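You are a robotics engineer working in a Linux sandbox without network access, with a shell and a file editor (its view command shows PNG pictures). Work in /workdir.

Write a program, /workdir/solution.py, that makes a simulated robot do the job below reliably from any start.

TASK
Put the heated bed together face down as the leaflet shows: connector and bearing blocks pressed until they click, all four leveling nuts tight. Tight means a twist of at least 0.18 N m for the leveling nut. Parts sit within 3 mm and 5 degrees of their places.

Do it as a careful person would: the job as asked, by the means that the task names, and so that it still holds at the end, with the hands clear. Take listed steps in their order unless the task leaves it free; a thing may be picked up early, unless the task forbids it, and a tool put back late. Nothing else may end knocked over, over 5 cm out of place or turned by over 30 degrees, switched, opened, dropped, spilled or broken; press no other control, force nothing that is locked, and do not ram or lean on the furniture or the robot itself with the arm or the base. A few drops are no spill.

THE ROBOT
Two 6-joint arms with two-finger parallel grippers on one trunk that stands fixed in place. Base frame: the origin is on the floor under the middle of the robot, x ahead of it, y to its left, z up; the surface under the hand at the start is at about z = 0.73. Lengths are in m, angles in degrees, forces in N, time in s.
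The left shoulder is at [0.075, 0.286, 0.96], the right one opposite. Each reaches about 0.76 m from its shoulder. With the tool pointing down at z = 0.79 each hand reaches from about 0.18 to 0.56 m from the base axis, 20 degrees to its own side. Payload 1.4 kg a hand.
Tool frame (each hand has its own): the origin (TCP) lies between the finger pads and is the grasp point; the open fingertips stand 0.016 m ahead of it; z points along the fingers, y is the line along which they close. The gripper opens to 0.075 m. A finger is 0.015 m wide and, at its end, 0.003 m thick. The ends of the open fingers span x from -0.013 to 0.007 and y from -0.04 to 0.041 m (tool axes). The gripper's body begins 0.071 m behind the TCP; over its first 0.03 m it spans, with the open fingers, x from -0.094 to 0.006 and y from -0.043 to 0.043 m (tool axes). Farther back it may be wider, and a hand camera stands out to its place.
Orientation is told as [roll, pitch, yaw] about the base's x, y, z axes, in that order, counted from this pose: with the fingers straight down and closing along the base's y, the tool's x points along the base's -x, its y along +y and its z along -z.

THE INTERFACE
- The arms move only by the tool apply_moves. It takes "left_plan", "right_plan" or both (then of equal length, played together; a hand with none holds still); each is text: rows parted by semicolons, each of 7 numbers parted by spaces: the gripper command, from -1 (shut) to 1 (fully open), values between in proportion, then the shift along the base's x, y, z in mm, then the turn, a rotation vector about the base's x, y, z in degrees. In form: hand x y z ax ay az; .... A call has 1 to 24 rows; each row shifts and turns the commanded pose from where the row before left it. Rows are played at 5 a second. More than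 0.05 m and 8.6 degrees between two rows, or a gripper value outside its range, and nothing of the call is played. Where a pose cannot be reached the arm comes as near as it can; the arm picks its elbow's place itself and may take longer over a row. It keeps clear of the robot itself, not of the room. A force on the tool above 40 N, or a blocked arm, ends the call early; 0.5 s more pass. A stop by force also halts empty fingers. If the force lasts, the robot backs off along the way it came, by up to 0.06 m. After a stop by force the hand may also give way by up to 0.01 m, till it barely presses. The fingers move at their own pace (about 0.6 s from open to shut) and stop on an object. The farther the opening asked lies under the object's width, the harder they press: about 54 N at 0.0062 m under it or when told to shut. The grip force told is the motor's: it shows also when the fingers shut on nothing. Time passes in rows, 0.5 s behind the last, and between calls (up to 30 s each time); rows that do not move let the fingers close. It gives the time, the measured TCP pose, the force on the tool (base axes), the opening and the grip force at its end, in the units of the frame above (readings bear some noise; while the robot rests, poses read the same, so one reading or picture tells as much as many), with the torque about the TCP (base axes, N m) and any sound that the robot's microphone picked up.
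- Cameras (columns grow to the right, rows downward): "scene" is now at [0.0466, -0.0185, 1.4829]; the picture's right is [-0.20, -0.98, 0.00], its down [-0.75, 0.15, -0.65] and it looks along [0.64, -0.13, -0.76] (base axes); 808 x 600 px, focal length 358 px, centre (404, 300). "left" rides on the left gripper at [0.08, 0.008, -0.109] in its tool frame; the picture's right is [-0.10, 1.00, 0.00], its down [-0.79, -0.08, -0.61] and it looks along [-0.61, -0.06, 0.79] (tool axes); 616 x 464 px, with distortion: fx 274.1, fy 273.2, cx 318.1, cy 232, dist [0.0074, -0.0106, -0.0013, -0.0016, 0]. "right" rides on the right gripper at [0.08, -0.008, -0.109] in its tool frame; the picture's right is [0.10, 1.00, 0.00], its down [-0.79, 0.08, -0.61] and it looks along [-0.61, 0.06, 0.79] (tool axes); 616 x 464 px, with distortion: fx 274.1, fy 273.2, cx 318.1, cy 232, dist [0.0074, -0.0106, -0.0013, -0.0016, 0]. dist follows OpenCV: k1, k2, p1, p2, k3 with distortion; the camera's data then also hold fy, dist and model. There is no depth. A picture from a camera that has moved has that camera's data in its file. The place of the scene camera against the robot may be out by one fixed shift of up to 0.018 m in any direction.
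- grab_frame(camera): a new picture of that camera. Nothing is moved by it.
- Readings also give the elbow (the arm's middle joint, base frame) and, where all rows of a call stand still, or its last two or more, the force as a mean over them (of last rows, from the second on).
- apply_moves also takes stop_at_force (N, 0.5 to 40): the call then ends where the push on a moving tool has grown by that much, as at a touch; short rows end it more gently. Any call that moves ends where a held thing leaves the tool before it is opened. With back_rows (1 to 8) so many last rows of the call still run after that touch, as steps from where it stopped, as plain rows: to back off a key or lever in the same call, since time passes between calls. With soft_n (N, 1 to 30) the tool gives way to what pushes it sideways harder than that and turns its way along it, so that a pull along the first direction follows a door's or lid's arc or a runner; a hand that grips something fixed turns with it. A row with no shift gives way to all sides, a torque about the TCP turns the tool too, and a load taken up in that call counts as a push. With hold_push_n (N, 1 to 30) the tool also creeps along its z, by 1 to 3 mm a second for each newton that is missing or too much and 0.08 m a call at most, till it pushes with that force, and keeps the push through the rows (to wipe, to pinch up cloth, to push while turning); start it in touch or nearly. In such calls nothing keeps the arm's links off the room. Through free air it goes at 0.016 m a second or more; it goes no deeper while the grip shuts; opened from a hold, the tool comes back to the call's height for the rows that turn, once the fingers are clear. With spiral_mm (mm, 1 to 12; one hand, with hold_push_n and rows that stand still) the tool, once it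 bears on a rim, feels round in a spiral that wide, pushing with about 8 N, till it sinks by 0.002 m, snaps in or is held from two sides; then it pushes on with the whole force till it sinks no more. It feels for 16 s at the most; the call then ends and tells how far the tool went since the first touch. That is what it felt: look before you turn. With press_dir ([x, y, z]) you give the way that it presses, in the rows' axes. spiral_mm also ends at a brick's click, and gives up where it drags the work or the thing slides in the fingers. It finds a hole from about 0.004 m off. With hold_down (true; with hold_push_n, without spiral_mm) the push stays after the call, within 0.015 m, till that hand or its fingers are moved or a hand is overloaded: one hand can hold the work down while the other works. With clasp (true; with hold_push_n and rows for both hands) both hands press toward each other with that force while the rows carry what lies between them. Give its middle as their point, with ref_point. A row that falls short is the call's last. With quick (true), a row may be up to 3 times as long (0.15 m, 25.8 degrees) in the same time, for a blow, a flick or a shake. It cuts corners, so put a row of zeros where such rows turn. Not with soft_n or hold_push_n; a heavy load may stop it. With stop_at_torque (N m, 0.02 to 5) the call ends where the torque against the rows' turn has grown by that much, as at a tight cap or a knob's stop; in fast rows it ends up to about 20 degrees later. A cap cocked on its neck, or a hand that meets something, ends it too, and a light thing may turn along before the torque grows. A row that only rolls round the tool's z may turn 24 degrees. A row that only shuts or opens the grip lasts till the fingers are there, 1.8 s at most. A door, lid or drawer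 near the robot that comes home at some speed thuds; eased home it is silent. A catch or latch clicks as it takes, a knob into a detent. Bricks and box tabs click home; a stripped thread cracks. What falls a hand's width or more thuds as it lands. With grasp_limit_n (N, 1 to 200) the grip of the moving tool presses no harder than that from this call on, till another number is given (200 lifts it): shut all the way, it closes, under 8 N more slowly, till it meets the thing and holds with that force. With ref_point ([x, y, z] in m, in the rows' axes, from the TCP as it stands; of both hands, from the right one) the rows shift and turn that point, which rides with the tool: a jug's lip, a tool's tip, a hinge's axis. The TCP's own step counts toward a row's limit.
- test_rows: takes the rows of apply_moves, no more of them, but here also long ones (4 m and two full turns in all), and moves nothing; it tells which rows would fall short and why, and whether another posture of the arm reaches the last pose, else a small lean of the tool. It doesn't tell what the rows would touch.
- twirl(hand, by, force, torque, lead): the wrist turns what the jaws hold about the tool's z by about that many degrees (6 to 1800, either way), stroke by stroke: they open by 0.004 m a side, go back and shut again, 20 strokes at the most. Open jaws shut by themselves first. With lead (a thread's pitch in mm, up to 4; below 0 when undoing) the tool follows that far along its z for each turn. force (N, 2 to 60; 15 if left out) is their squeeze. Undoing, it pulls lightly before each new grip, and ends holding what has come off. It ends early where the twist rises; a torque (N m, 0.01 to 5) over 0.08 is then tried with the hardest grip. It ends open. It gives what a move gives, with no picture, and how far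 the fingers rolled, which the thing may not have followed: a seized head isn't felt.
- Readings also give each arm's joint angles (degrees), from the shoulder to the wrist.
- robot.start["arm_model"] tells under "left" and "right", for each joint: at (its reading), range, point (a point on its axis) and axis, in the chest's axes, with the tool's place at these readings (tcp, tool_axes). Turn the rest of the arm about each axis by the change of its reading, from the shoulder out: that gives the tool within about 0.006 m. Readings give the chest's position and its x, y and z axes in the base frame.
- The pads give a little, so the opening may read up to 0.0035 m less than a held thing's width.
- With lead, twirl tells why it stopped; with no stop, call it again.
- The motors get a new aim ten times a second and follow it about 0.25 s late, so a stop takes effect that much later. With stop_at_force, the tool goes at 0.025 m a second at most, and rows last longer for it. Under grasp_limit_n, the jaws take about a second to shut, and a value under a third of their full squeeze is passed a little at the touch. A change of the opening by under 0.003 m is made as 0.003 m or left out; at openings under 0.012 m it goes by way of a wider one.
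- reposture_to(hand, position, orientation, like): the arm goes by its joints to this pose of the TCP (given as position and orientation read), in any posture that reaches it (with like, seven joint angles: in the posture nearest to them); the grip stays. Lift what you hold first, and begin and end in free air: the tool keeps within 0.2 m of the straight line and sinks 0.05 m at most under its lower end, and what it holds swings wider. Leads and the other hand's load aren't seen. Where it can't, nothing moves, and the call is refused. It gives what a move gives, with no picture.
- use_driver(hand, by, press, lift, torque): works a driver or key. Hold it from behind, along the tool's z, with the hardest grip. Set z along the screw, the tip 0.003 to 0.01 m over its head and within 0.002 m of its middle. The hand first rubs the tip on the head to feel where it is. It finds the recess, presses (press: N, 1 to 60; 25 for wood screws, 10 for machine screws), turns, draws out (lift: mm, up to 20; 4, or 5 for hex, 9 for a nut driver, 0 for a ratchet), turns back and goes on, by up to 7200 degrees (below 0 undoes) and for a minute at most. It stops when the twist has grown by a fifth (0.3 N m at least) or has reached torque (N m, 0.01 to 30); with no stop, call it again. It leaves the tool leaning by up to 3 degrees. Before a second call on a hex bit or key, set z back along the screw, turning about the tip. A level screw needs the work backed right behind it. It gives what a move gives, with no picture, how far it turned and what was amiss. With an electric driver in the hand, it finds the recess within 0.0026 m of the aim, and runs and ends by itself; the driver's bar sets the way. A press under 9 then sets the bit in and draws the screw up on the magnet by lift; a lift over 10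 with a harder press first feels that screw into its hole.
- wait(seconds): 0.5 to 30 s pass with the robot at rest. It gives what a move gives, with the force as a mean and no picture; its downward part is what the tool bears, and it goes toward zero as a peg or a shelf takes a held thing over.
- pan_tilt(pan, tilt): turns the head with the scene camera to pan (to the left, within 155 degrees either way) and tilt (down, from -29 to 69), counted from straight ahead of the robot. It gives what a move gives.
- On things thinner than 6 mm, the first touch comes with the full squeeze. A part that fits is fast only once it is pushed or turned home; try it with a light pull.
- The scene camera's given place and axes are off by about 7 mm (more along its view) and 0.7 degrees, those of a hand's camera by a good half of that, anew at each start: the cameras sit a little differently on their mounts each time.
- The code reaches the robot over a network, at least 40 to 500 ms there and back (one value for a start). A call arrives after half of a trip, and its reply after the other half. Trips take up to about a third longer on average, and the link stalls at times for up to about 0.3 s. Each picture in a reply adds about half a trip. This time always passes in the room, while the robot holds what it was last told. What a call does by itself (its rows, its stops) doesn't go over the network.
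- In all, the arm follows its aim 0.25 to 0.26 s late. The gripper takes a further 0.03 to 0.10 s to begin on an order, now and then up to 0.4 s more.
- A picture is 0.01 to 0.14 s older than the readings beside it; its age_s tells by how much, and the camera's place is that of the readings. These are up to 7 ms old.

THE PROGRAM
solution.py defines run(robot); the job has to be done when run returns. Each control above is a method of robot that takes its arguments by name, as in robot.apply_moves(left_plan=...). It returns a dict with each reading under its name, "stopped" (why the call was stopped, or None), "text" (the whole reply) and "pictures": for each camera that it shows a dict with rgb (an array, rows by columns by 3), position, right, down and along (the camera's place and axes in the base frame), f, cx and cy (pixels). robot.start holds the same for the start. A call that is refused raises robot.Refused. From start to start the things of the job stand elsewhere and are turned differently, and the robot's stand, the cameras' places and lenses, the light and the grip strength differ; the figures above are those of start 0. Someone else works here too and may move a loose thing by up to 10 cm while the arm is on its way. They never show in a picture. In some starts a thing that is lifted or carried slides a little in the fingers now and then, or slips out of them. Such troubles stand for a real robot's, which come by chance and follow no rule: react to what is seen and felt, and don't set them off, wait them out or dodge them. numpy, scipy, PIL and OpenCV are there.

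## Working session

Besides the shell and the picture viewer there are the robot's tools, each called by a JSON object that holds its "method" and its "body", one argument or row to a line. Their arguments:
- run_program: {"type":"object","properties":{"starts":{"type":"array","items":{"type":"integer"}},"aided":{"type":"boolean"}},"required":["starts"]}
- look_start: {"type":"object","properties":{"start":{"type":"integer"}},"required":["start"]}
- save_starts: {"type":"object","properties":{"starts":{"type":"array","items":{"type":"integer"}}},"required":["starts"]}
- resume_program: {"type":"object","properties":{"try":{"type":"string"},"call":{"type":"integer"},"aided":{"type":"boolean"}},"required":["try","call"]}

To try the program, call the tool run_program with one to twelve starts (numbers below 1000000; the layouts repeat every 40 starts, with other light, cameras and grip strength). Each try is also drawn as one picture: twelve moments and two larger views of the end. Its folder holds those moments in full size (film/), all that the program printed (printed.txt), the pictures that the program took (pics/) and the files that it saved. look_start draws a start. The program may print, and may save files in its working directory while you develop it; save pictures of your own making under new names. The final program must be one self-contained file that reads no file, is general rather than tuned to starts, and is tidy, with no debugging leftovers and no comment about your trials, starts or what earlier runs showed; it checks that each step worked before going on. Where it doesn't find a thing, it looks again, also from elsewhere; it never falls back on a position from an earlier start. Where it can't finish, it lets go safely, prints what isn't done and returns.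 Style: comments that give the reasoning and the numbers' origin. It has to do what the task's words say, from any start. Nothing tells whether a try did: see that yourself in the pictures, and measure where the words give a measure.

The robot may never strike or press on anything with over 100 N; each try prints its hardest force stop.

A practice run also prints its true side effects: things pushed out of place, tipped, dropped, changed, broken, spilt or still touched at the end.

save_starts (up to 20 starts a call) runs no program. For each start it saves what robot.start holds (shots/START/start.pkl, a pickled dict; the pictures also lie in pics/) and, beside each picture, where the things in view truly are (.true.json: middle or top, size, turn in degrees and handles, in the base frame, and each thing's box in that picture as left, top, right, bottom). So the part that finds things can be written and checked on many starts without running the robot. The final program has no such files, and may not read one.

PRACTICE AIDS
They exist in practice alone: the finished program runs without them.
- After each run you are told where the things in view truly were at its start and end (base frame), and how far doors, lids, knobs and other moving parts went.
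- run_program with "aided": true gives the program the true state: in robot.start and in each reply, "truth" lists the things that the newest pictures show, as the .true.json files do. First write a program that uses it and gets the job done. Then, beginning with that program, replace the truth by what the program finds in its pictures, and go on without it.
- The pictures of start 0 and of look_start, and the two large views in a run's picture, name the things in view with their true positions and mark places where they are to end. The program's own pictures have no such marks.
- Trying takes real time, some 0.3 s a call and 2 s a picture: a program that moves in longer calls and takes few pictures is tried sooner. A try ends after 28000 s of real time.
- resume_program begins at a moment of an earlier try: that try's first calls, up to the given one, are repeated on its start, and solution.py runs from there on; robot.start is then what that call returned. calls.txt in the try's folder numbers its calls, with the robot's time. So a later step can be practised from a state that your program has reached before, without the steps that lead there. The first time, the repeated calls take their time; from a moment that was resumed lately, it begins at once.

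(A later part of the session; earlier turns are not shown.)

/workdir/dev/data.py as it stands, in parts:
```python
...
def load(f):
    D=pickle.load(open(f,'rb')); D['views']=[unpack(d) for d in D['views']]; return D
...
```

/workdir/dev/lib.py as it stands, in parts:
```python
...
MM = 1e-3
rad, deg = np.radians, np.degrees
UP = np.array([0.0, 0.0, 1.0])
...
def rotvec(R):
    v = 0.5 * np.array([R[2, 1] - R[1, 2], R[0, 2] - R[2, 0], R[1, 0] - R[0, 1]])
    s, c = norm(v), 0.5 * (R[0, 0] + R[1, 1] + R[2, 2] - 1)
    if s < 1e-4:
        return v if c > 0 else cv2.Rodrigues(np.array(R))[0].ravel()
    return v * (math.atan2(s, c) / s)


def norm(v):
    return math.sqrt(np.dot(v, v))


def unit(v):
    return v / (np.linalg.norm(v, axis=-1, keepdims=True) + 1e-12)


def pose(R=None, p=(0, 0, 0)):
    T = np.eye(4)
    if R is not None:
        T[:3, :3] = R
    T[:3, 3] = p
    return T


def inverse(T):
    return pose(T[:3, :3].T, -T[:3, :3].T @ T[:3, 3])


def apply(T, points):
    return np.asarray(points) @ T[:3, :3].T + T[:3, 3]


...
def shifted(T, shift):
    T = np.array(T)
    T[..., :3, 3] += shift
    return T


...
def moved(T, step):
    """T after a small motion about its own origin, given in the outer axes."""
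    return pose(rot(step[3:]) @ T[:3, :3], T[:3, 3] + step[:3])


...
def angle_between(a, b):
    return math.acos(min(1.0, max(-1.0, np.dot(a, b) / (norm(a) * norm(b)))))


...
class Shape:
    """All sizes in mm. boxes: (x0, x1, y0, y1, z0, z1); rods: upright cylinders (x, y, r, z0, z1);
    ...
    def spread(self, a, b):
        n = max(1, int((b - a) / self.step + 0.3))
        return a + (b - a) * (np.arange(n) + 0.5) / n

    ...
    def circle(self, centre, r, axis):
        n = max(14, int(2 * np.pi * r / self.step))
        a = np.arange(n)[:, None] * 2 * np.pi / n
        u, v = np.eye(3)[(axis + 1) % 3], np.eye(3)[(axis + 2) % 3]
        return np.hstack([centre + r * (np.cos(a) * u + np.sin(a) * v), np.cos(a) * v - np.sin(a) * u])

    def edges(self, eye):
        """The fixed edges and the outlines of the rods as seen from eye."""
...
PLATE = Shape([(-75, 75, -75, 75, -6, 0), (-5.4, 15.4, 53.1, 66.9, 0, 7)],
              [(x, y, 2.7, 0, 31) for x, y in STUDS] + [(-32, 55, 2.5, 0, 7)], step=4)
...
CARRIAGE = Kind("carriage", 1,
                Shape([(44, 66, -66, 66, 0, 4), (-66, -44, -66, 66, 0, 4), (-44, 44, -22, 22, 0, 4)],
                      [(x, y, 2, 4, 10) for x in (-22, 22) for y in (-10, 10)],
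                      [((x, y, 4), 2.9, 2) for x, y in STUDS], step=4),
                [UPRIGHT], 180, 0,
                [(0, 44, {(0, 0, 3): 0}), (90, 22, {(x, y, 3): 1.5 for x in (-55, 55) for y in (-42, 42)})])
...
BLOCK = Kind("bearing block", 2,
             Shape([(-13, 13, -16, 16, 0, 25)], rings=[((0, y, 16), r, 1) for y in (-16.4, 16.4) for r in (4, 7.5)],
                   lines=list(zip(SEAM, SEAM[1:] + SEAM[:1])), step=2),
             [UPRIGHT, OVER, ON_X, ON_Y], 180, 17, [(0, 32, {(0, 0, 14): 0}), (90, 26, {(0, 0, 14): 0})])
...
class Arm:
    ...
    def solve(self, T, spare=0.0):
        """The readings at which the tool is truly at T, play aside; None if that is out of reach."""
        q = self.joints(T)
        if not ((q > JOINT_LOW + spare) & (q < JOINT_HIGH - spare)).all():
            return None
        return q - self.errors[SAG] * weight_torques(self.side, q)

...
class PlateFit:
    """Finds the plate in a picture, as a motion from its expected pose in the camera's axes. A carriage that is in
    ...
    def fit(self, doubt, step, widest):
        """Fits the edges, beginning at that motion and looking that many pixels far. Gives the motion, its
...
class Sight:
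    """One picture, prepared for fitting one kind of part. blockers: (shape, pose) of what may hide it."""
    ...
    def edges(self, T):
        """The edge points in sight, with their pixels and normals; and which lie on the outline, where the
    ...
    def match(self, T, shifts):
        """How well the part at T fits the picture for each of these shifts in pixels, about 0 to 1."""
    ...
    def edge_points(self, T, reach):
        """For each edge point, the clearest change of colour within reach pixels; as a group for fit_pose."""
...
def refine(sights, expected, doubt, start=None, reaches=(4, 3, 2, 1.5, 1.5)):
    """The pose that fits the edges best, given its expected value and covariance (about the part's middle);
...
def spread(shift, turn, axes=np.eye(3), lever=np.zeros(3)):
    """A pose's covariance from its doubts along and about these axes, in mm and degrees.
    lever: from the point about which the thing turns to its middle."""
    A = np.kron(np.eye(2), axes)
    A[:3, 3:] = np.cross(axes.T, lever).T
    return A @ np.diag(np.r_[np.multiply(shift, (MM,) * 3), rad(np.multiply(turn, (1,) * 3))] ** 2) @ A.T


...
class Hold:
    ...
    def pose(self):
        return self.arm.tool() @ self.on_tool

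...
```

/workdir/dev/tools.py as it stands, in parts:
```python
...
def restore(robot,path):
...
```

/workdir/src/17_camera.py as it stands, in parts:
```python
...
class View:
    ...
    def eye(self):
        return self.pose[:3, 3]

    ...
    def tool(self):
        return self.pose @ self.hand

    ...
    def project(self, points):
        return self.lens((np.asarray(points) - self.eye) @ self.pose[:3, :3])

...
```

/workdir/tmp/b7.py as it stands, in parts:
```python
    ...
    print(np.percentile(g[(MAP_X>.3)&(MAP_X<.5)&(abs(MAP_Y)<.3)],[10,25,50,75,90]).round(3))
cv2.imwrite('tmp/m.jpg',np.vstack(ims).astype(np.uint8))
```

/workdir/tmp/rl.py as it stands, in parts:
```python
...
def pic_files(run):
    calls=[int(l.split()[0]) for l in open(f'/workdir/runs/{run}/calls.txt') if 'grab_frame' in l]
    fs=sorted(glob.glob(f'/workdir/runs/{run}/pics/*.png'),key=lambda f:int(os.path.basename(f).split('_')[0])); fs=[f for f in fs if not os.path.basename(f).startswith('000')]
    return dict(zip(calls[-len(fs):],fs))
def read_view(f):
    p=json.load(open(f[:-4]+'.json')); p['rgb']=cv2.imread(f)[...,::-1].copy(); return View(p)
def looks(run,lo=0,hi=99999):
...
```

```bash
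cd /workdir; cat src/15_parts.py; sed -n 95,190p src/10_geometry.py
```

```text
# ---------------------------------------------------------------------------
# The things of the job, in mm, measured by fitting edges in close-up pictures.
# A part's origin is under its middle (the relief's: under its stud hole), as it
# stands in the assembly. The plate's origin is the middle of its upper face,
# with the socket towards +y. The board's +y points away from the robot.
# ---------------------------------------------------------------------------

# Heights are counted from the plate, which the cameras measure best; the table is "at about 0.73".
TABLE_Z, BOARD_Z, PLATE_Z = 0.730, 0.742, 0.748
STUDS = [(-55, 55), (55, 55), (55, -55), (-55, -55)]
SOCKET = (5, 60)
BOARD = Shape([(-350, 350, -150, 150, -12, 0)], step=20)
BOARD_HALF = BOARD.corners[:, :2].max(0)
PLATE = Shape([(-75, 75, -75, 75, -6, 0), (-5.4, 15.4, 53.1, 66.9, 0, 7)],
              [(x, y, 2.7, 0, 31) for x, y in STUDS] + [(-32, 55, 2.5, 0, 7)], step=4)
# The leaflet leans back by 27 degrees from a foot 50 mm behind the board; here as four steps.
LEAFLET = Shape([(-260, 260, 185 + z / 2, 400, -12, z + 65) for z in (0, 65, 130, 195)], step=100)
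# The two rails on which the carriage waits, in its axes.
RAILS = Shape([(x - 5, x + 5, -32, 32, -9, -0.5) for x in (-29, 29)], step=20)


class Kind:
    """A kind of part. rests: the ways it can lie, as turns from upright. period: the turn about its upright
    after which it looks the same, 0 if it is round. spot: its radius as a spot of colour on the table.
    holds: where it can be pinched: the turn of the closing line from its y, its width there, and points in
    the middle between the pads, each with a cost for being a poorer one."""

    def __init__(self, name, count, shape, rests, period, spot, holds):
        self.name, self.count, self.shape, self.period, self.spot = name, count, shape, rad(period), spot * MM
        self.rests, self.holds = [rot(rad(r)) for r in rests], holds


def spacer_shape(height):
    return Shape(rods=[(0, 0, 7.8, 0, height)], rings=[((0, 0, z), 2.8, 2) for z in (0, height)])


UPRIGHT, OVER, ON_X, ON_Y = (0, 0, 0), (180, 0, 0), (0, 90, 0), (90, 0, 0)
RELIEF = Kind("strain relief", 1,
              Shape([(-9, 32, -8, 8, 0, 4.8), (13.6, 30.5, 8, 38, 0, 4), (13.6, 16, 8, 38, 0, 13),
                     (28.1, 30.5, 8, 38, 0, 13)],
                    rings=[((x, 0, z), 2.8, 2) for x in (0, 23) for z in (0, 4.8)], step=2),
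              [UPRIGHT, (0, 100, 0), (153, 0, 0), OVER, ON_Y, (-90, 0, 0)], 360, 18,
              [(90, 16.9, {(22, 17, 8): 0, (22, 23, 8): 0.3, (22, 30, 7): 1}),
               (0, 16, {(-2, 0, 5): 0.5, (2, 0, 5): 0.5})])
CONNECTOR = Kind("connector", 1,
                 Shape([(-9, 9, -6, 6, 7, 20), (-8, 8, -4.5, 4.5, 0, 7)],
                       rings=[((x, 0, 20), 1.8, 2) for x in (-4.2, 4.2)], step=1.3),
                 [UPRIGHT, OVER, ON_X, ON_Y], 180, 11,
                 [(0, 12, {(0, 0, 15): 0}), (90, 18, {(0, 0, 15): 0, (0, -2.5, 14): 0.4, (0, 2.5, 14): 0.4})])
SHORT_SPACER = Kind("short spacer", 1, spacer_shape(13), [UPRIGHT, ON_Y], 0, 9, [(0, 16, {(0, 0, 7.5): 0})])
TALL_SPACER = Kind("tall spacer", 3, spacer_shape(18), [UPRIGHT, ON_Y], 0, 10,
                   [(0, 16, {(0, 0, 9): 0, (0, 0, 12): 0.1})])
CARRIAGE = Kind("carriage", 1,
                Shape([(44, 66, -66, 66, 0, 4), (-66, -44, -66, 66, 0, 4), (-44, 44, -22, 22, 0, 4)],
                      [(x, y, 2, 4, 10) for x in (-22, 22) for y in (-10, 10)],
                      [((x, y, 4), 2.9, 2) for x, y in STUDS], step=4),
                [UPRIGHT], 180, 0,
                [(0, 44, {(0, 0, 3): 0}), (90, 22, {(x, y, 3): 1.5 for x in (-55, 55) for y in (-42, 42)})])
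SEAM = [(13, 16, 6), (-13, 16, 6), (-13, -16, 6), (13, -16, 6)]
BLOCK = Kind("bearing block", 2,
             Shape([(-13, 13, -16, 16, 0, 25)], rings=[((0, y, 16), r, 1) for y in (-16.4, 16.4) for r in (4, 7.5)],
                   lines=list(zip(SEAM, SEAM[1:] + SEAM[:1])), step=2),
             [UPRIGHT, OVER, ON_X, ON_Y], 180, 17, [(0, 32, {(0, 0, 14): 0}), (90, 26, {(0, 0, 14): 0})])
NUT = Kind("leveling nut", 4,
           Shape(rods=[(0, 0, 19, 3, 12.4), (0, 0, 7, 0, 3)], rings=[((0, 0, 12.6), r, 2) for r in (2.5, 4.9)], step=2),
           [UPRIGHT, OVER, ON_Y], 0, 19, [(0, 38, {(0, 0, 7.7): 0, (0, 0, 9.5): 0.4})])
KINDS = (RELIEF, CONNECTOR, SHORT_SPACER, TALL_SPACER, CARRIAGE, BLOCK, NUT)
# How high over their seats these sit before they are pressed in or screwed down.
START_HEIGHTS = {CONNECTOR: 1.5 * MM, BLOCK: 1.5 * MM, NUT: 5 * MM}


class Part:
    def __init__(self, kind, T):
        self.kind, self.pose = kind, T
        self.raised, self.tight = 0.0, False  # once mounted: how high it still sits, and whether it is done with

    @property
    def centre(self):
        return apply(self.pose, self.kind.shape.centre)


def lowest(kind, T):
    return apply(T, kind.shape.corners)[:, 2].min()


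def highest(kind, T):
    return apply(T, kind.shape.corners)[:, 2].max()


def finger(opening, side):
    """The corners of one finger, in mm: 3 mm thick at its tip, 26 mm at its root on the camera's side."""
    return np.array([(x, side * (opening / MM / 2 + y), z) for x, z, thick in
                     ((6.5, 16, 3), (-7, 16, 3), (6.5, -58, 26), (-94, -58, 9)) for y in (0, thick)])


@functools.lru_cache(None)
def gripper_points(opening_mm):
    """Points on the skin of the hand, close together near the fingertips; and for each, how far it has to keep
    from things beside it and below it. That grows by 4 in 100 from the tips, for a lean of 2 degrees, and
    beyond the fingers also makes up for the gaps between the points."""
    points = []
    for side in (1, -1):
        corners = finger(opening_mm * MM, side)
        for z in (16, 13, 10, 6, 2, -3, -9, -16, -24, -34, -46, -58):
            share = (16 - z) / 74
            near = corners[0:2] + share * (corners[4:6] - corners[0:2])
            far = corners[2:4] + share * (corners[6:8] - corners[2:4])
            points += [a + t * (b - a) for a, b in zip(near, far) for t in np.linspace(0, 1, 3 + int(6 * share))]
    on_fingers = len(points)
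    points += itertools.product(np.linspace(-94, 6, 5), np.linspace(-45, 45, 4), (-62, -101))  # body
    points += itertools.product((-76, -12), (-32, 32), (-140, -200))                           # wrist
    camera = rot_y(rad(-38))  # a 30 mm cube behind the lens, which sits 8 mm to one side or the other
    points += [camera @ p + (80, 0, -109) for p in itertools.product((-16, 16), (-25, 0, 25), (1, -32))]
    points = np.array(points, float)
    lean = 0.04 * np.maximum(np.hypot(points[:, 0], points[:, 2] - 16) - 7, 0)
    beyond = np.arange(len(points)) >= on_fingers
    return points * MM, (lean + 8 * beyond) * MM, (1.2 + lean + 2 * beyond) * MM

def difference(T, start):
    """The motion that takes start to T (the inverse of moved)."""
    return np.concatenate([T[:3, 3] - start[:3, 3], rotvec(T[:3, :3] @ start[:3, :3].T)])


def heading(T):
    return math.atan2(T[1, 0], T[0, 0])


def angle_between(a, b):
    return math.acos(min(1.0, max(-1.0, np.dot(a, b) / (norm(a) * norm(b)))))


def turn_onto(a, b):
    """The shortest rotation that takes direction a to direction b."""
    return rot(unit(np.cross(a, b)) * angle_between(a, b))


# ---------------------------------------------------------------------------
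# Shapes: unions of convex solids, with the edges that a picture shows of them.
# ---------------------------------------------------------------------------

class Shape:
    """All sizes in mm. boxes: (x0, x1, y0, y1, z0, z1); rods: upright cylinders (x, y, r, z0, z1);
    rings and lines: drawn on a face, as (centre, r, axis) and (start, end). step: between edge points."""

    def __init__(self, boxes=(), rods=(), rings=(), lines=(), step=1.5):
        self.rods, self.step = np.array(rods, float).reshape(-1, 5) * MM, step * MM
        circle = np.array([(math.cos(a), math.sin(a)) for a in np.arange(16) * np.pi / 8])
        solids = [list(itertools.product(b[:2], b[2:4], b[4:])) for b in boxes]
        solids += [[(x + r * c, y + r * s, z) for c, s in circle for z in ends] for x, y, r, *ends in rods]
        self.solids = [np.array(s, float) * MM for s in solids]
        self.corners = np.vstack(self.solids)
        self.centre = 0.5 * (self.corners.min(0) + self.corners.max(0))
        self.radius = np.linalg.norm(self.corners - self.centre, axis=1).max()
        planes = [np.unique(ConvexHull(s).equations.round(7), axis=0) for s in self.solids]
        most = max(map(len, planes))
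        self.planes = np.array([p[np.arange(most) % len(p)] for p in planes])
        samples = [self.box_edges(np.reshape(b, (3, 2)) * MM) for b in boxes]
        circles = [((x, y, z), r, 2) for x, y, r, *ends in rods for z in ends] + list(rings)
        samples += [self.circle(np.array(c) * MM, r * MM, axis) for c, r, axis in circles]
        for a, b in np.array(lines) * MM:
            samples += [np.r_[a + unit(b - a) * t, unit(b - a)] for t in self.spread(0, norm(b - a))]
        self.points, self.tangents = np.hsplit(np.vstack(samples), 2)

    def spread(self, a, b):
        n = max(1, int((b - a) / self.step + 0.3))
        return a + (b - a) * (np.arange(n) + 0.5) / n

    def box_edges(self, box):
        """Points and tangents on a box's edges, where the whole shape really has a crease."""
        out = []
        for along in range(3):
            u, v = (along + 1) % 3, (along + 2) % 3
            for a, b in itertools.product(box[u], box[v]):
                t = self.spread(*box[along])
                rows = np.zeros((len(t), 6))
                rows[:, along], rows[:, u], rows[:, v], rows[:, 3 + along] = t, a, b, 1
                filled = sum(self.distance(rows[:, :3] + 0.2 * MM * (i * np.eye(3)[u] + j * np.eye(3)[v])) < 0
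                             for i in (-1, 1) for j in (-1, 1))
                out.append(rows[filled % 2 == 1])
        return np.vstack(out)

    def circle(self, centre, r, axis):
        n = max(14, int(2 * np.pi * r / self.step))
        a = np.arange(n)[:, None] * 2 * np.pi / n
        u, v = np.eye(3)[(axis + 1) % 3], np.eye(3)[(axis + 2) % 3]
        return np.hstack([centre + r * (np.cos(a) * u + np.sin(a) * v), np.cos(a) * v - np.sin(a) * u])

    def edges(self, eye):
        """The fixed edges and the outlines of the rods as seen from eye."""
        points, tangents = [self.points], [self.tangents]
        for x, y, r, z0, z1 in self.rods:
            towards = math.atan2(eye[1] - y, eye[0] - x)
            half = math.acos(min(1.0, r / max(1e-6, math.hypot(eye[0] - x, eye[1] - y))))
            z = self.spread(z0, z1)
            for a in (towards - half, towards + half):
                points.append(np.c_[np.full(len(z), x + r * math.cos(a)), np.full(len(z), y + r * math.sin(a)), z])
                tangents.append(np.tile(UP, (len(z), 1)))
        return np.vstack(points), np.vstack(tangents)

    def heights(self, points):
        return self.planes[..., :3] @ np.transpose(points) + self.planes[..., 3:]

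    def distance(self, points):
        """How far points lie outside the shape (a little less off its corners); below 0 inside."""
        return self.heights(points).max(1).min(0)

    def hides(self, points, eye, grow):
        """Whether the shape, grown by that much, stands between the points and the eye."""
        a, b = self.heights(points) - grow, self.heights([eye]) - grow
        cut = a / np.where(np.abs(a - b) < 1e-12, 1e-12, a - b)
        enters = np.where(a > 0, np.where(b > 0, 2.0, cut), 0.0).max(1)
        leaves = np.where((a <= 0) & (b > 0), cut, 1.0).min(1)
        return (enters < leaves).any(0)
```

```bash
cd /workdir; cat > tmp/bg.py <<'E'
exec(open('/workdir/tmp/rl.py').read())
np.set_printoptions(precision=2,suppress=True,linewidth=200)
out=[]
for run in ['035_start2','035_start12','035_start14','035_start17','035_start18','035_start20','035_start22','035_start6']:
    f=sorted(glob.glob(f'runs/{run}/c09*.pkl'))[-1]; cell=restore(None,f); n0=int(f[:-4].split('_')[-1])
    fs=pic_files(run); k=0
    covers=[(PLATE,pose(p=-2*MM*UP))]+[(p.kind.shape,p.pose) for p in cell.mounted]
    car=next(p.pose for p in cell.mounted if p.kind is CARRIAGE)
    last=None
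    for v in looks(run,n0,n0+80):
        exp=inverse(v.pose)@cell.plate
        if norm(exp[:3,3])>0.25: continue
        if last is not None and norm(exp[:3,3]-last)<0.02: continue
        pf=PlateFit(v,exp,covers,car)
        step,cov,ag,vis=pf.fit(spread(2,1),np.zeros(6),5)
        if ag<100: continue
        last=exp[:3,3]
        v.pose=inverse(moved(exp,step))
        out.append((run,v.call,fs[v.call],v.pose,v.free)); print(run,v.call,ag,vis,v.eye*1e3)
pickle.dump(out,open('tmp/bg.pkl','wb'))
E
OMP_NUM_THREADS=1 timeout 500 python3 -u tmp/bg.py | tail -30
```

```text
035_start2 879 146 186 [-59.79 168.16 138.96]
035_start2 898 181 208 [-154.27   57.09  145.95]
035_start12 740 148 177 [-144.75   -4.18  144.2 ]
035_start12 746 154 175 [-142.67   -2.84  123.42]
035_start14 670 103 111 [ 44.35 126.94 131.82]
035_start14 691 113 134 [-99.34 158.03 137.49]
035_start17 935 123 166 [ 44.18 120.94 153.97]
035_start17 954 105 129 [-106.14  159.54  147.92]
035_start18 935 102 130 [-215.17   59.7   102.83]
035_start18 939 129 167 [-104.33  -44.99  154.49]
035_start20 558 155 178 [-137.47  124.73  161.99]
035_start20 571 129 151 [-135.64  130.3   135.29]
035_start22 720 155 189 [-43.36 160.93 155.21]
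035_start22 731 148 185 [-41.05 160.3  134.58]
035_start6 621 156 173 [-193.14   89.2   109.46]
035_start6 633 165 174 [-131.06  119.5   152.57]
035_start6 641 134 151 [-131.34  122.59  124.63]
```

```bash
cd /workdir; cat > tmp/bg2.py <<'E'
exec(open('/workdir/tmp/rl.py').read())
np.set_printoptions(precision=2,suppress=True,linewidth=200)
D=pickle.load(open('tmp/bg.pkl','rb')); tiles=[]
for run,call,f,Pv,free in [D[i] for i in (0,3,6,10,13,16)]:
    v=read_view(f); v.pose=Pv; v.free=free
    c=v.project(np.array([0,0,34])*MM); Z=4; h=(70,48)
    M=np.array([[Z,0,Z*(h[0]-c[0])],[0,Z,Z*(h[1]-c[1])]])
    im=cv2.warpAffine(v.picture[...,::-1].copy(),M,(2*h[0]*Z,2*h[1]*Z),flags=cv2.INTER_CUBIC)
    for x in (-22,22):
        T=pose(p=np.array([x,0,22])*MM)
        _,px,_,_=Sight(v,BLOCK,[(BLOCK.shape,pose(p=np.array([-x,0,22])*MM))]).edges(T)
        for p in px@M[:,:2].T+M[:,2]: cv2.circle(im,tuple(p.round().astype(int)),1,(0,0,255),-1)
    tiles.append(im)
cv2.imwrite('tmp/m.jpg',np.vstack([np.hstack(tiles[:3]),np.hstack(tiles[3:])]))
E
OMP_NUM_THREADS=1 timeout 500 python3 -u tmp/bg2.py | tail -30
```

```text
(no output)
```

View /workdir/tmp/m.jpg

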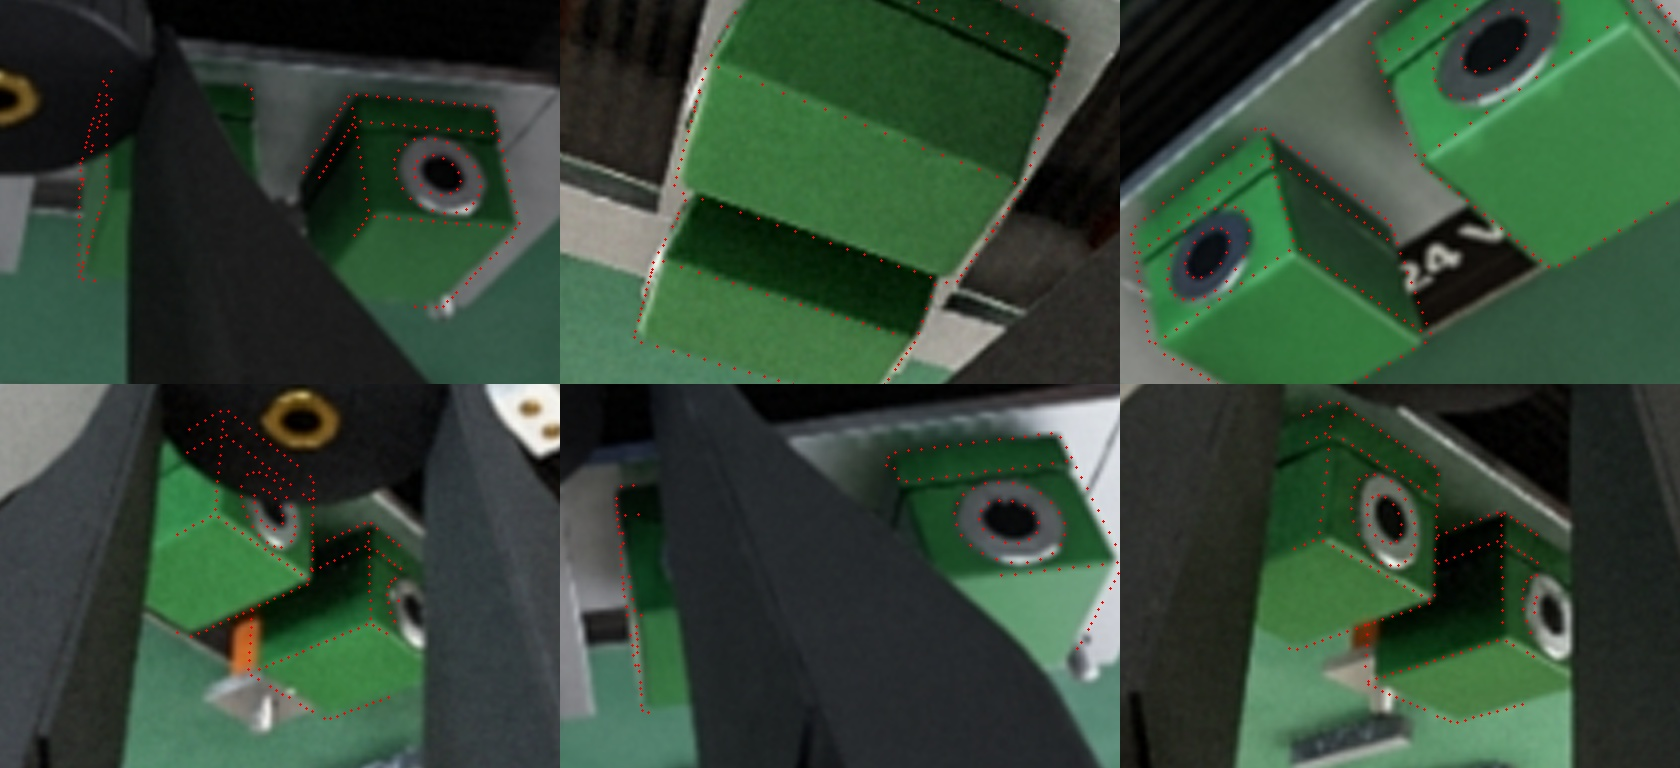

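```bash
cd /workdir; cat > tmp/bg3.py <<'E'
exec(open('/workdir/tmp/rl.py').read())
np.set_printoptions(precision=2,suppress=True,linewidth=200)
D=pickle.load(open('tmp/bg.pkl','rb'))
names='hx hy top bottom seam ringz ringy r_in r_out'.split()
rows=[];res=[];cls=[]
for run,call,f,Pv,free in D:
    v=read_view(f); v.pose=Pv; v.free=free
    for x in (-22,22):
        T=pose(p=np.array([x,0,22])*MM)
        s=Sight(v,BLOCK,[(BLOCK.shape,pose(p=np.array([-x,0,22])*MM))])
        _,_,pts,tg,nm=s.edge_points(T,2.5)
        px=v.project(apply(T,pts)); r=((tg-px)*nm).sum(1); p=pts*1e3
        for i in range(len(p)):
            J=np.zeros((9,3)); X,Y,Z=p[i]
            if abs(abs(Y)-16.4)<.01:
                J[5,2]=1; J[6,1]=np.sign(Y); rr=math.hypot(X,Z-16); J[7 if rr<5 else 8]=(X/rr,0,(Z-16)/rr); c='in' if rr<5 else 'out'
            else:
                if abs(abs(X)-13)<.01: J[0,0]=np.sign(X)
                if abs(abs(Y)-16)<.01: J[1,1]=np.sign(Y)
                c='vert'
                if abs(Z-25)<.01: J[2,2]=1; c='top'
                if abs(Z)<.01: J[3,2]=1; c='bot'
                if abs(Z-6)<.01: J[4,2]=1; c='seam'
            w=apply(T,pts[i]); rows.append(((v.project(w+J*MM*.1)-px[i])@nm[i])*10); res.append(r[i]); cls.append(c)
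A=np.array(rows); r=np.array(res); cls=np.array(cls); w=np.ones(len(r))
for _ in range(20):
    x=np.linalg.solve(A.T@(A*w[:,None])+np.eye(9)*1,A.T@(w*r)); e=r-A@x; w=1/(1+(e/.5)**2)**2
print(dict(zip(names,x.round(2))))
for c in set(cls): print(c,(cls==c).sum(),np.median(abs(r[cls==c])).round(2),np.median(abs(e[cls==c])).round(2))
E
OMP_NUM_THREADS=1 timeout 500 python3 -u tmp/bg3.py | tail -30
```

```text
{'hx': np.float64(-0.38), 'hy': np.float64(-0.14), 'top': np.float64(-0.45), 'bottom': np.float64(0.1), 'seam': np.float64(0.77), 'ringz': np.float64(0.23), 'ringy': np.float64(0.3), 'r_in': np.float64(-0.18), 'r_out': np.float64(0.1)}
out 360 0.64 0.57
bot 474 0.66 0.4
top 1088 0.82 0.51
seam 389 1.01 0.5
in 200 0.88 0.76
vert 592 0.85 0.59
```

```bash
cd /workdir; cat > tmp/bg4.py <<'E'
exec(open('/workdir/tmp/rl.py').read())
import re
np.set_printoptions(precision=1,suppress=True,linewidth=200)
OLD=BLOCK.shape
SEAM=[(12.6,15.85,6.8),(-12.6,15.85,6.8),(-12.6,-15.85,6.8),(12.6,-15.85,6.8)]
NEW=Shape([(-12.6,12.6,-15.85,15.85,0,24.55)],rings=[((0,y,16.2),r,1) for y in (-16.7,16.7) for r in (3.8,7.6)],lines=list(zip(SEAM,SEAM[1:]+SEAM[:1])),step=2)
R=[]
for d in sorted(glob.glob('runs/035_start*'))+sorted(glob.glob('runs/033_start*')):
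    run=d[5:]; want={}; on=False
    for l in open(d+'/log.txt'):
        if l.startswith('====='): on='block final' in l; n=0
        m=re.match(r'   look (\S+) (\d+) (S?) moved \[(.*?)\] (\d+) #(\d+) TRUE-mine \[(.*?)\] tilt (\d+)',l)
        if on and m:
            n+=1
            if n==3 and int(m.group(2))>80: want[int(m.group(6))]=(np.array(m.group(7).split(),float),int(m.group(8)))
    if not want: continue
    for v in looks(run,min(want),max(want)):
        if v.call in want and v.kind is BLOCK:
            tm,tilt=want[v.call]; row=[]
            if tilt>20: continue
            for sh in (OLD,NEW):
                BLOCK.shape=sh; s=Sight(v,BLOCK); ray=unit(apply(v.T,sh.centre)-v.eye)
                T0=shifted(v.T,ray*(tm[2]-0.6)*MM/ray[2])   # true depth
                T,sc=refine([s],T0,spread(3,5),reaches=(3,2,1.5,1.5))
                row+=[sc,(apply(T,sh.centre)-apply(T0,sh.centre))@ray*1e3,deg(rotvec(T[:3,:3]@v.T[:3,:3].T))@v.tool[:3,1],deg(angle_between(T[:3,2],UP))]
            R.append(row); print(run,v.call,'true tilt',tilt,np.array(row[:4])*(10,1,1,1),np.array(row[4:])*(10,1,1,1))
R=np.array(R); print(np.median(R,0).round(2),R.std(0).round(2))
E
OMP_NUM_THREADS=1 timeout 550 python3 -u tmp/bg4.py | tail -40
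```

```text
035_start12 677 true tilt 2 [ 6.2  1.7 -0.3  1.4] [7.6 0.7 0.2 1.3]
035_start12 712 true tilt 0 [7.  1.5 0.2 0.6] [8.2 0.4 1.  1.3]
035_start13 631 true tilt 5 [7.9 0.9 0.8 1.9] [ 8.9  1.2 -4.8  4.6]
035_start13 946 true tilt 2 [6.5 2.3 0.2 0.2] [ 6.5  2.5 -1.3  1.6]
035_start13 1041 true tilt 2 [ 6.1 -0.8  0.5  1.7] [ 5.8 -1.9 -0.1  1.1]
035_start14 607 true tilt 3 [6.8 3.6 0.7 0.3] [ 7.4 -0.   0.4  1.3]
035_start14 641 true tilt 1 [6.6 2.9 0.7 0.5] [ 7.1 -0.3  0.1  1.4]
035_start17 517 true tilt 6 [6.1 1.4 0.3 2.1] [ 6.1 -1.  -0.8  2. ]
035_start17 761 true tilt 1 [6.2 1.3 0.1 0.5] [7.6 2.  1.9 2.1]
035_start17 907 true tilt 1 [ 1.1 -0.  -4.1  4.8] [ 1.2 -1.1 -7.7  8.4]
035_start18 521 true tilt 1 [ 6.   3.4 -0.4  0.9] [ 6.2  1.  -0.3  1.3]
035_start18 786 true tilt 2 [ 6.1  1.3 -0.2  2. ] [7.7 2.4 1.  2.5]
035_start18 874 true tilt 1 [ 1.3 -0.3 -2.   2.8] [3.4 0.1 0.1 0.1]
035_start2 547 true tilt 1 [ 6.4  5.  -0.8  1.4] [ 6.8  1.9 -1.2  2.4]
035_start2 815 true tilt 4 [ 6.1 -0.9 -0.8  0.4] [ 7.  -0.4  0.9  2.1]
035_start2 850 true tilt 2 [7.2 2.6 1.7 1.8] [7.1 1.4 0.9 1.6]
035_start20 504 true tilt 2 [6.6 3.2 0.4 0.4] [ 6.8  2.3 -0.9  2.3]
035_start20 537 true tilt 2 [ 5.1  3.8 -0.7  1.8] [ 5.4  0.9 -1.   1.9]
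035_start22 622 true tilt 1 [7.2 4.2 1.8 2.8] [7.3 1.4 2.1 3.1]
035_start22 657 true tilt 1 [7.2 2.9 0.9 1.4] [7.5 0.5 0.8 1.2]
035_start6 561 true tilt 1 [6.7 1.8 0.1 1.1] [7.1 0.  0.1 1.2]
035_start6 598 true tilt 2 [ 2.6  1.9 -1.1  3.1] [4.  3.3 0.5 2.2]
033_start11 697 true tilt 1 [ 6.   1.8 -0.2  0.8] [7.2 2.9 0.7 1.4]
033_start16 718 true tilt 3 [5.1 0.7 1.8 6.1] [ 4.7 -1.4  0.5  7.2]
033_start16 794 true tilt 3 [6.8 2.2 0.5 0.5] [ 7.   3.2 -2.1  2.7]
033_start24 676 true tilt 2 [6.6 1.4 0.2 2. ] [7.  1.8 1.  1.3]
033_start24 705 true tilt 2 [ 7.5 -1.1 -2.4  3.5] [ 7.3 -1.5  0.   2. ]
033_start25 488 true tilt 1 [6.2 0.7 0.8 0.8] [7.  1.7 0.7 2.2]
033_start25 522 true tilt 2 [6.5 0.1 0.6 0.4] [ 6.8  0.3 -1.   2.4]
033_start28 468 true tilt 2 [6.9 2.4 0.2 0.6] [ 7.2  2.2 -1.8  1.9]
033_start28 698 true tilt 3 [7.1 2.1 0.3 1.1] [ 7.5  0.4 -0.2  1.4]
033_start30 560 true tilt 2 [5.6 2.8 0.  1.7] [5.6 0.2 0.8 0.7]
033_start30 596 true tilt 1 [5.8 3.1 2.  2.3] [ 5.7 -0.1  2.3  1.4]
033_start9 743 true tilt 1 [ 6.3  3.4 -0.1  0.5] [ 6.8  0.8 -0.1  0.5]
033_start9 835 true tilt 2 [7.2 2.4 0.8 1.5] [ 7.1  2.5 -1.   2.2]
[0.6 1.9 0.2 1.4 0.7 0.8 0.1 1.9] [0.1 1.5 1.2 1.3 0.1 1.4 1.8 1.6]
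```

```bash
cd /workdir; cat > tmp/st2.py <<'E'
import glob,re,collections
S=collections.defaultdict(lambda:collections.defaultdict(list))
for d in sorted(glob.glob('runs/0[23][0-9]_start*')):
    try: L=open(d+'/log.txt').read().split('\n')
    except: continue
    kind=None
    for i,l in enumerate(L):
        if l.startswith('====='): kind=re.search(r'(relief|connector|short|tall|carriage|block|nut)',l).group(1)
        m=re.match(r"  press (\d+) (\w+) \[(.*?)\].*'snap'",l)
        if m: S[int(d.split('start')[1])][kind].append(int(m.group(1)))
for n in sorted(S): print(n,dict(S[n]))
E
python3 tmp/st2.py; cat src/85_nuts.py
```

```text
2 {'connector': [16], 'block': [28, 22]}
4 {'connector': [15], 'block': [22, 22]}
5 {'connector': [16], 'block': [22, 22]}
6 {'connector': [16], 'block': [22, 16]}
8 {'connector': [29], 'block': [29, 22]}
9 {'connector': [22], 'block': [22, 22]}
11 {'connector': [22], 'block': [16]}
12 {'connector': [16], 'block': [16, 22]}
13 {'connector': [16], 'block': [22, 16]}
14 {'connector': [16], 'block': [22, 16]}
16 {'connector': [16], 'block': [16, 16]}
17 {'connector': [16], 'block': [22, 22]}
18 {'connector': [16], 'block': [22, 22]}
19 {'connector': [22]}
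20 {'connector': [16], 'block': [22, 16]}
21 {'connector': [22]}
22 {'connector': [16], 'block': [22, 22]}
24 {'connector': [16], 'block': [16, 22]}
25 {'connector': [16], 'block': [22, 22]}
28 {'connector': [16], 'block': [22, 16]}
30 {'connector': [16], 'block': [16, 22]}
33 {'connector': [15], 'block': [22, 22]}
39 {'connector': [15], 'block': [15, 22]}


# ---------------------------------------------------------------------------
# The nuts: six turns of 0.8 mm, then tight. The tool's roll axis passes 44 mm
# beside the fingertips, so a turn of the upright hand takes the whole arm along,
# whose friction drags the plate about. Tilted by 15 degrees, the wrist stays over
# the nut, and only its soft joints move.
# ---------------------------------------------------------------------------

NUT_WIDTH, STROKE_OPENING, THREAD_LENGTH = 38 * MM, 48 * MM, START_HEIGHTS[NUT]
TIGHT = 0.30  # N m over the wrist's own friction; the task asks 0.18, and the reading is good to about 0.05


def turn_about(arm, centre, angle, drop, **options):
    """Turns the tool about the vertical through the centre, lowering it at once by drop, as far as the arm
    reaches. False if it was stopped."""
    start, way = arm.tool(), [arm.q]
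    for t in eased(int(abs(angle) / rad(6.7)) + 1):
        q = arm.solve(shifted(turned(start, rot_z(angle * t), centre), -drop * min(1, 4 * t) * UP), -RESERVE)
        if q is None:
            break
        way.append(q)
    return arm.glide(way[1:] or way, **options)


def fit_nut(hold, seat):
    """Onto the stud's tip, and a first turn in the grip that carried it, so that it stays when that opens."""
    next(start_on(hold, seat, 10, 2.5, 1.6, (0.6, 1.5, 30)))
    arm, centre = hold.arm, (hold.cell.plate @ seat)[:3, 3]
    turns = -rad(np.arange(0, 46, 5))
    rooms = Terrain(hold.cell.things()).room([turned(arm.tool(), rot_z(a), centre) for a in turns], NUT_WIDTH)
    turn_about(arm, centre, turns[max(np.cumprod(rooms > MM).sum() - 1, 0)], 3 * MM)


class Spanner:
    """A hand that works a mounted nut by strokes, each from the azimuth first down to last."""

    def __init__(self, cell, nut):
        self.cell, self.nut, self.terrain = cell, nut, Terrain(cell.things())
        best = (np.inf,)
        for arm, tilt in itertools.product(cell.arms.values(), rad([12, 17, 22, 27, 33])):
            azimuths = bearing(arm, self.seat) + rad(np.arange(-150, 151, 5))
            tools = np.array([self.tool(azimuth, tilt, 0) for azimuth in azimuths])
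            room = self.terrain.room(tools, STROKE_OPENING)
            costs = np.where(room > 1.5 * MM, posture_costs(arm, tools) + 2 * np.exp(-room / (3 * MM)), np.inf)
            for last, n in itertools.product(range(len(costs)), range(6, 38, 2)):
                if last + n < len(costs):
                    cost = costs[last:last + n + 1].max() + 60 / n + ((tilt - rad(16)) / rad(12)) ** 2
                    best = min(best, (cost, arm, tilt, azimuths[last + n], azimuths[last]), key=lambda b: b[0])
        if not np.isfinite(best[0]):
            raise Trouble("no hand has room to turn the leveling nut")
        _, self.arm, self.tilt, self.first, self.last = best
        self.friction = []  # the twist that was read at the ends of free strokes
        P('  spanner', self.arm.side, best[0], 'tilt', deg(self.tilt), 'az', deg(self.first - bearing(self.arm, self.seat)), deg(self.last - bearing(self.arm, self.seat)))  #D

    @property
    def seat(self):
        return apply(self.cell.plate, self.nut.pose[:3, 3])

    def tool(self, azimuth, tilt=None, height=None):
        """The fingertips reach 3.5 mm past the middle of the nut's rim, and a little less far the more the hand is
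        tilted, which keeps their corners off the carriage."""
        tilt, height = tilt or self.tilt, self.nut.raised if height is None else height
        R = tool_axes(azimuth, tilt)
        return pose(R, self.seat + (height + 7.7 * MM + max(tilt - rad(17), 0) * 8 * MM) * UP - 12.5 * MM * R[:, 2])

    def azimuth(self):
        ahead = heading(self.arm.tool() @ pose(POINTING_DOWN))
        middle = (self.first + self.last) / 2
        return middle + (ahead - middle + np.pi) % (2 * np.pi) - np.pi

    def look(self):
        """Measures the plate, which a stroke may have pushed, and how high the nut still is."""
        cell, nut = self.cell, self.nut
        cell.gauge.loosen(1.5 * MM, rad(1.5))
        view = cell.look(self.arm, at_plate=True)
        seat = cell.plate @ nut.pose
        sight = Sight(view, NUT, cell.assembly(but=nut))
        expected = shifted(seat, nut.raised * UP)
        T, score = refine([sight], expected, spread((0.3, 0.3, 1), 0.5), reaches=(6, 4, 3, 2, 1.5))
        P('  nut', self.arm.reply['time'], score, view.on_plate, mmdeg(difference(T, seat)), 'gap', mmdeg(self.arm.gap(self.tool(self.azimuth()), TCP))[:3], truth_gap(cell, Part(NUT, seat))); shot(view, NUT, T, f'{score:.2f} {view.on_plate}')  #D
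        if view.on_plate is None or score < 0.25:
            raise Trouble("the leveling nut or the plate is not where it should be")
        nut.raised = float(np.clip(T[2, 3] - seat[2, 3], 0, THREAD_LENGTH + MM))

    def approach(self, azimuth):
        self.cell.use(self.arm).set_opening(STROKE_OPENING, 12)
        hover_over(self.arm, self.terrain, self.tool(azimuth), STROKE_OPENING, 14 * MM)
        self.look()
        descend(self.arm, self.tool(azimuth), 4 * MM)

    def grip_at(self, azimuth, squeeze):
        """Goes round the nut with open fingers, and takes hold of it."""
        arm, start = self.arm, self.azimuth()
        arm.anchor(arm.q)  # long turns leave the robot's command a few tenths of a mm off each time
        shares = eased(int(abs(azimuth - start) / rad(7)) + 1)
        arm.glide([arm.reach(self.tool(start + (azimuth - start) * t)) for t in shares])
        self.look()
        arm.aim(self.tool(azimuth), TCP, (2 * MM, rad(3), rad(15)), (-1 * MM, 1.5 * MM), 4)
        arm.set_opening(0, squeeze)
        if not grips_it(arm, NUT_WIDTH):
            raise Trouble("the fingers did not get hold of the leveling nut")

    def stroke(self):
        """Turns the nut on in a light grip. False if it met resistance."""
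        arm = self.arm
        self.grip_at(self.first, 12)
        free = turn_about(arm, self.seat, self.last - self.azimuth(), 1.5 * MM, stop_at_torque=0.12)
        P('  stroke', free, deg(self.azimuth() - self.last), arm.reading('force'), arm.reading('wrist_torque'))  #D
        if free:
            self.friction.append(arm.reading("wrist_torque")[2])
        arm.set_opening(STROKE_OPENING)
        return free

    def undo(self):
        """A stroke the other way, for a nut that has begun askew."""
        self.grip_at(self.last, FIRM)
        turn_about(self.arm, self.seat, self.first - self.azimuth(), 0)
        self.arm.set_opening(STROKE_OPENING)

    def tighten(self):
        """Turns on, bearing down with 10 N so that the plate does not turn along, until the twist is enough.
        That rises by about 0.012 N m a degree, and no step goes over half the way. False if the stroke ends first."""
        arm, friction = self.arm, np.clip(np.median(self.friction or [0.1]), 0.04, 0.12)
        self.look()
        settle(arm, self.tool(self.azimuth()))
        arm.set_opening(0, FIRM)
        start, angle, tight = arm.tool(), rad(8), 0
        down, end = arm.strain(-10 * UP, apply(inverse(start), self.seat)), self.azimuth() - self.last + rad(10)
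        while tight < 2 and angle < end:  # a single reading may be noise
            q = arm.solve(turned(start, rot_z(-angle), self.seat), -RESERVE)
            if q is None or not arm.play([q + down] * 2) or not grips_it(arm, NUT_WIDTH):
                break
            P('  twist', deg(angle), deg(difference(arm.tool(), start)[5]), arm.reading('force'), arm.reading('wrist_torque'), friction)  #D
            lacking = friction + TIGHT - arm.reading("wrist_torque")[2]
            tight += lacking < 0
            angle += rad(np.clip(lacking / 0.03, 2, 8))
        arm.play([arm.q + down / 2, arm.q])
        arm.set_opening(STROKE_OPENING, 12)
        return tight == 2


def screw_down(cell, nut):
    spanner, binds = Spanner(cell, nut), 0
    spanner.approach(spanner.first)
    for _ in range(int(12 * 2 * np.pi / (spanner.first - spanner.last))):  # twice the turns that the thread takes
        if spanner.stroke():
            binds = 0
            continue
        binds += 1
        rise(spanner.arm, 20 * MM)
        spanner.approach(spanner.first)
        if nut.raised < THREAD_LENGTH / 2 and spanner.tighten():
            nut.raised, nut.tight = 0.0, True
            rise(spanner.arm, 35 * MM)
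            cell.gauge.loosen(2 * MM, rad(2))
            return
        if nut.raised > THREAD_LENGTH / 2 and binds % 3 == 0:
            spanner.undo()
            spanner.undo()
    raise Trouble("the leveling nut does not get tight")
```

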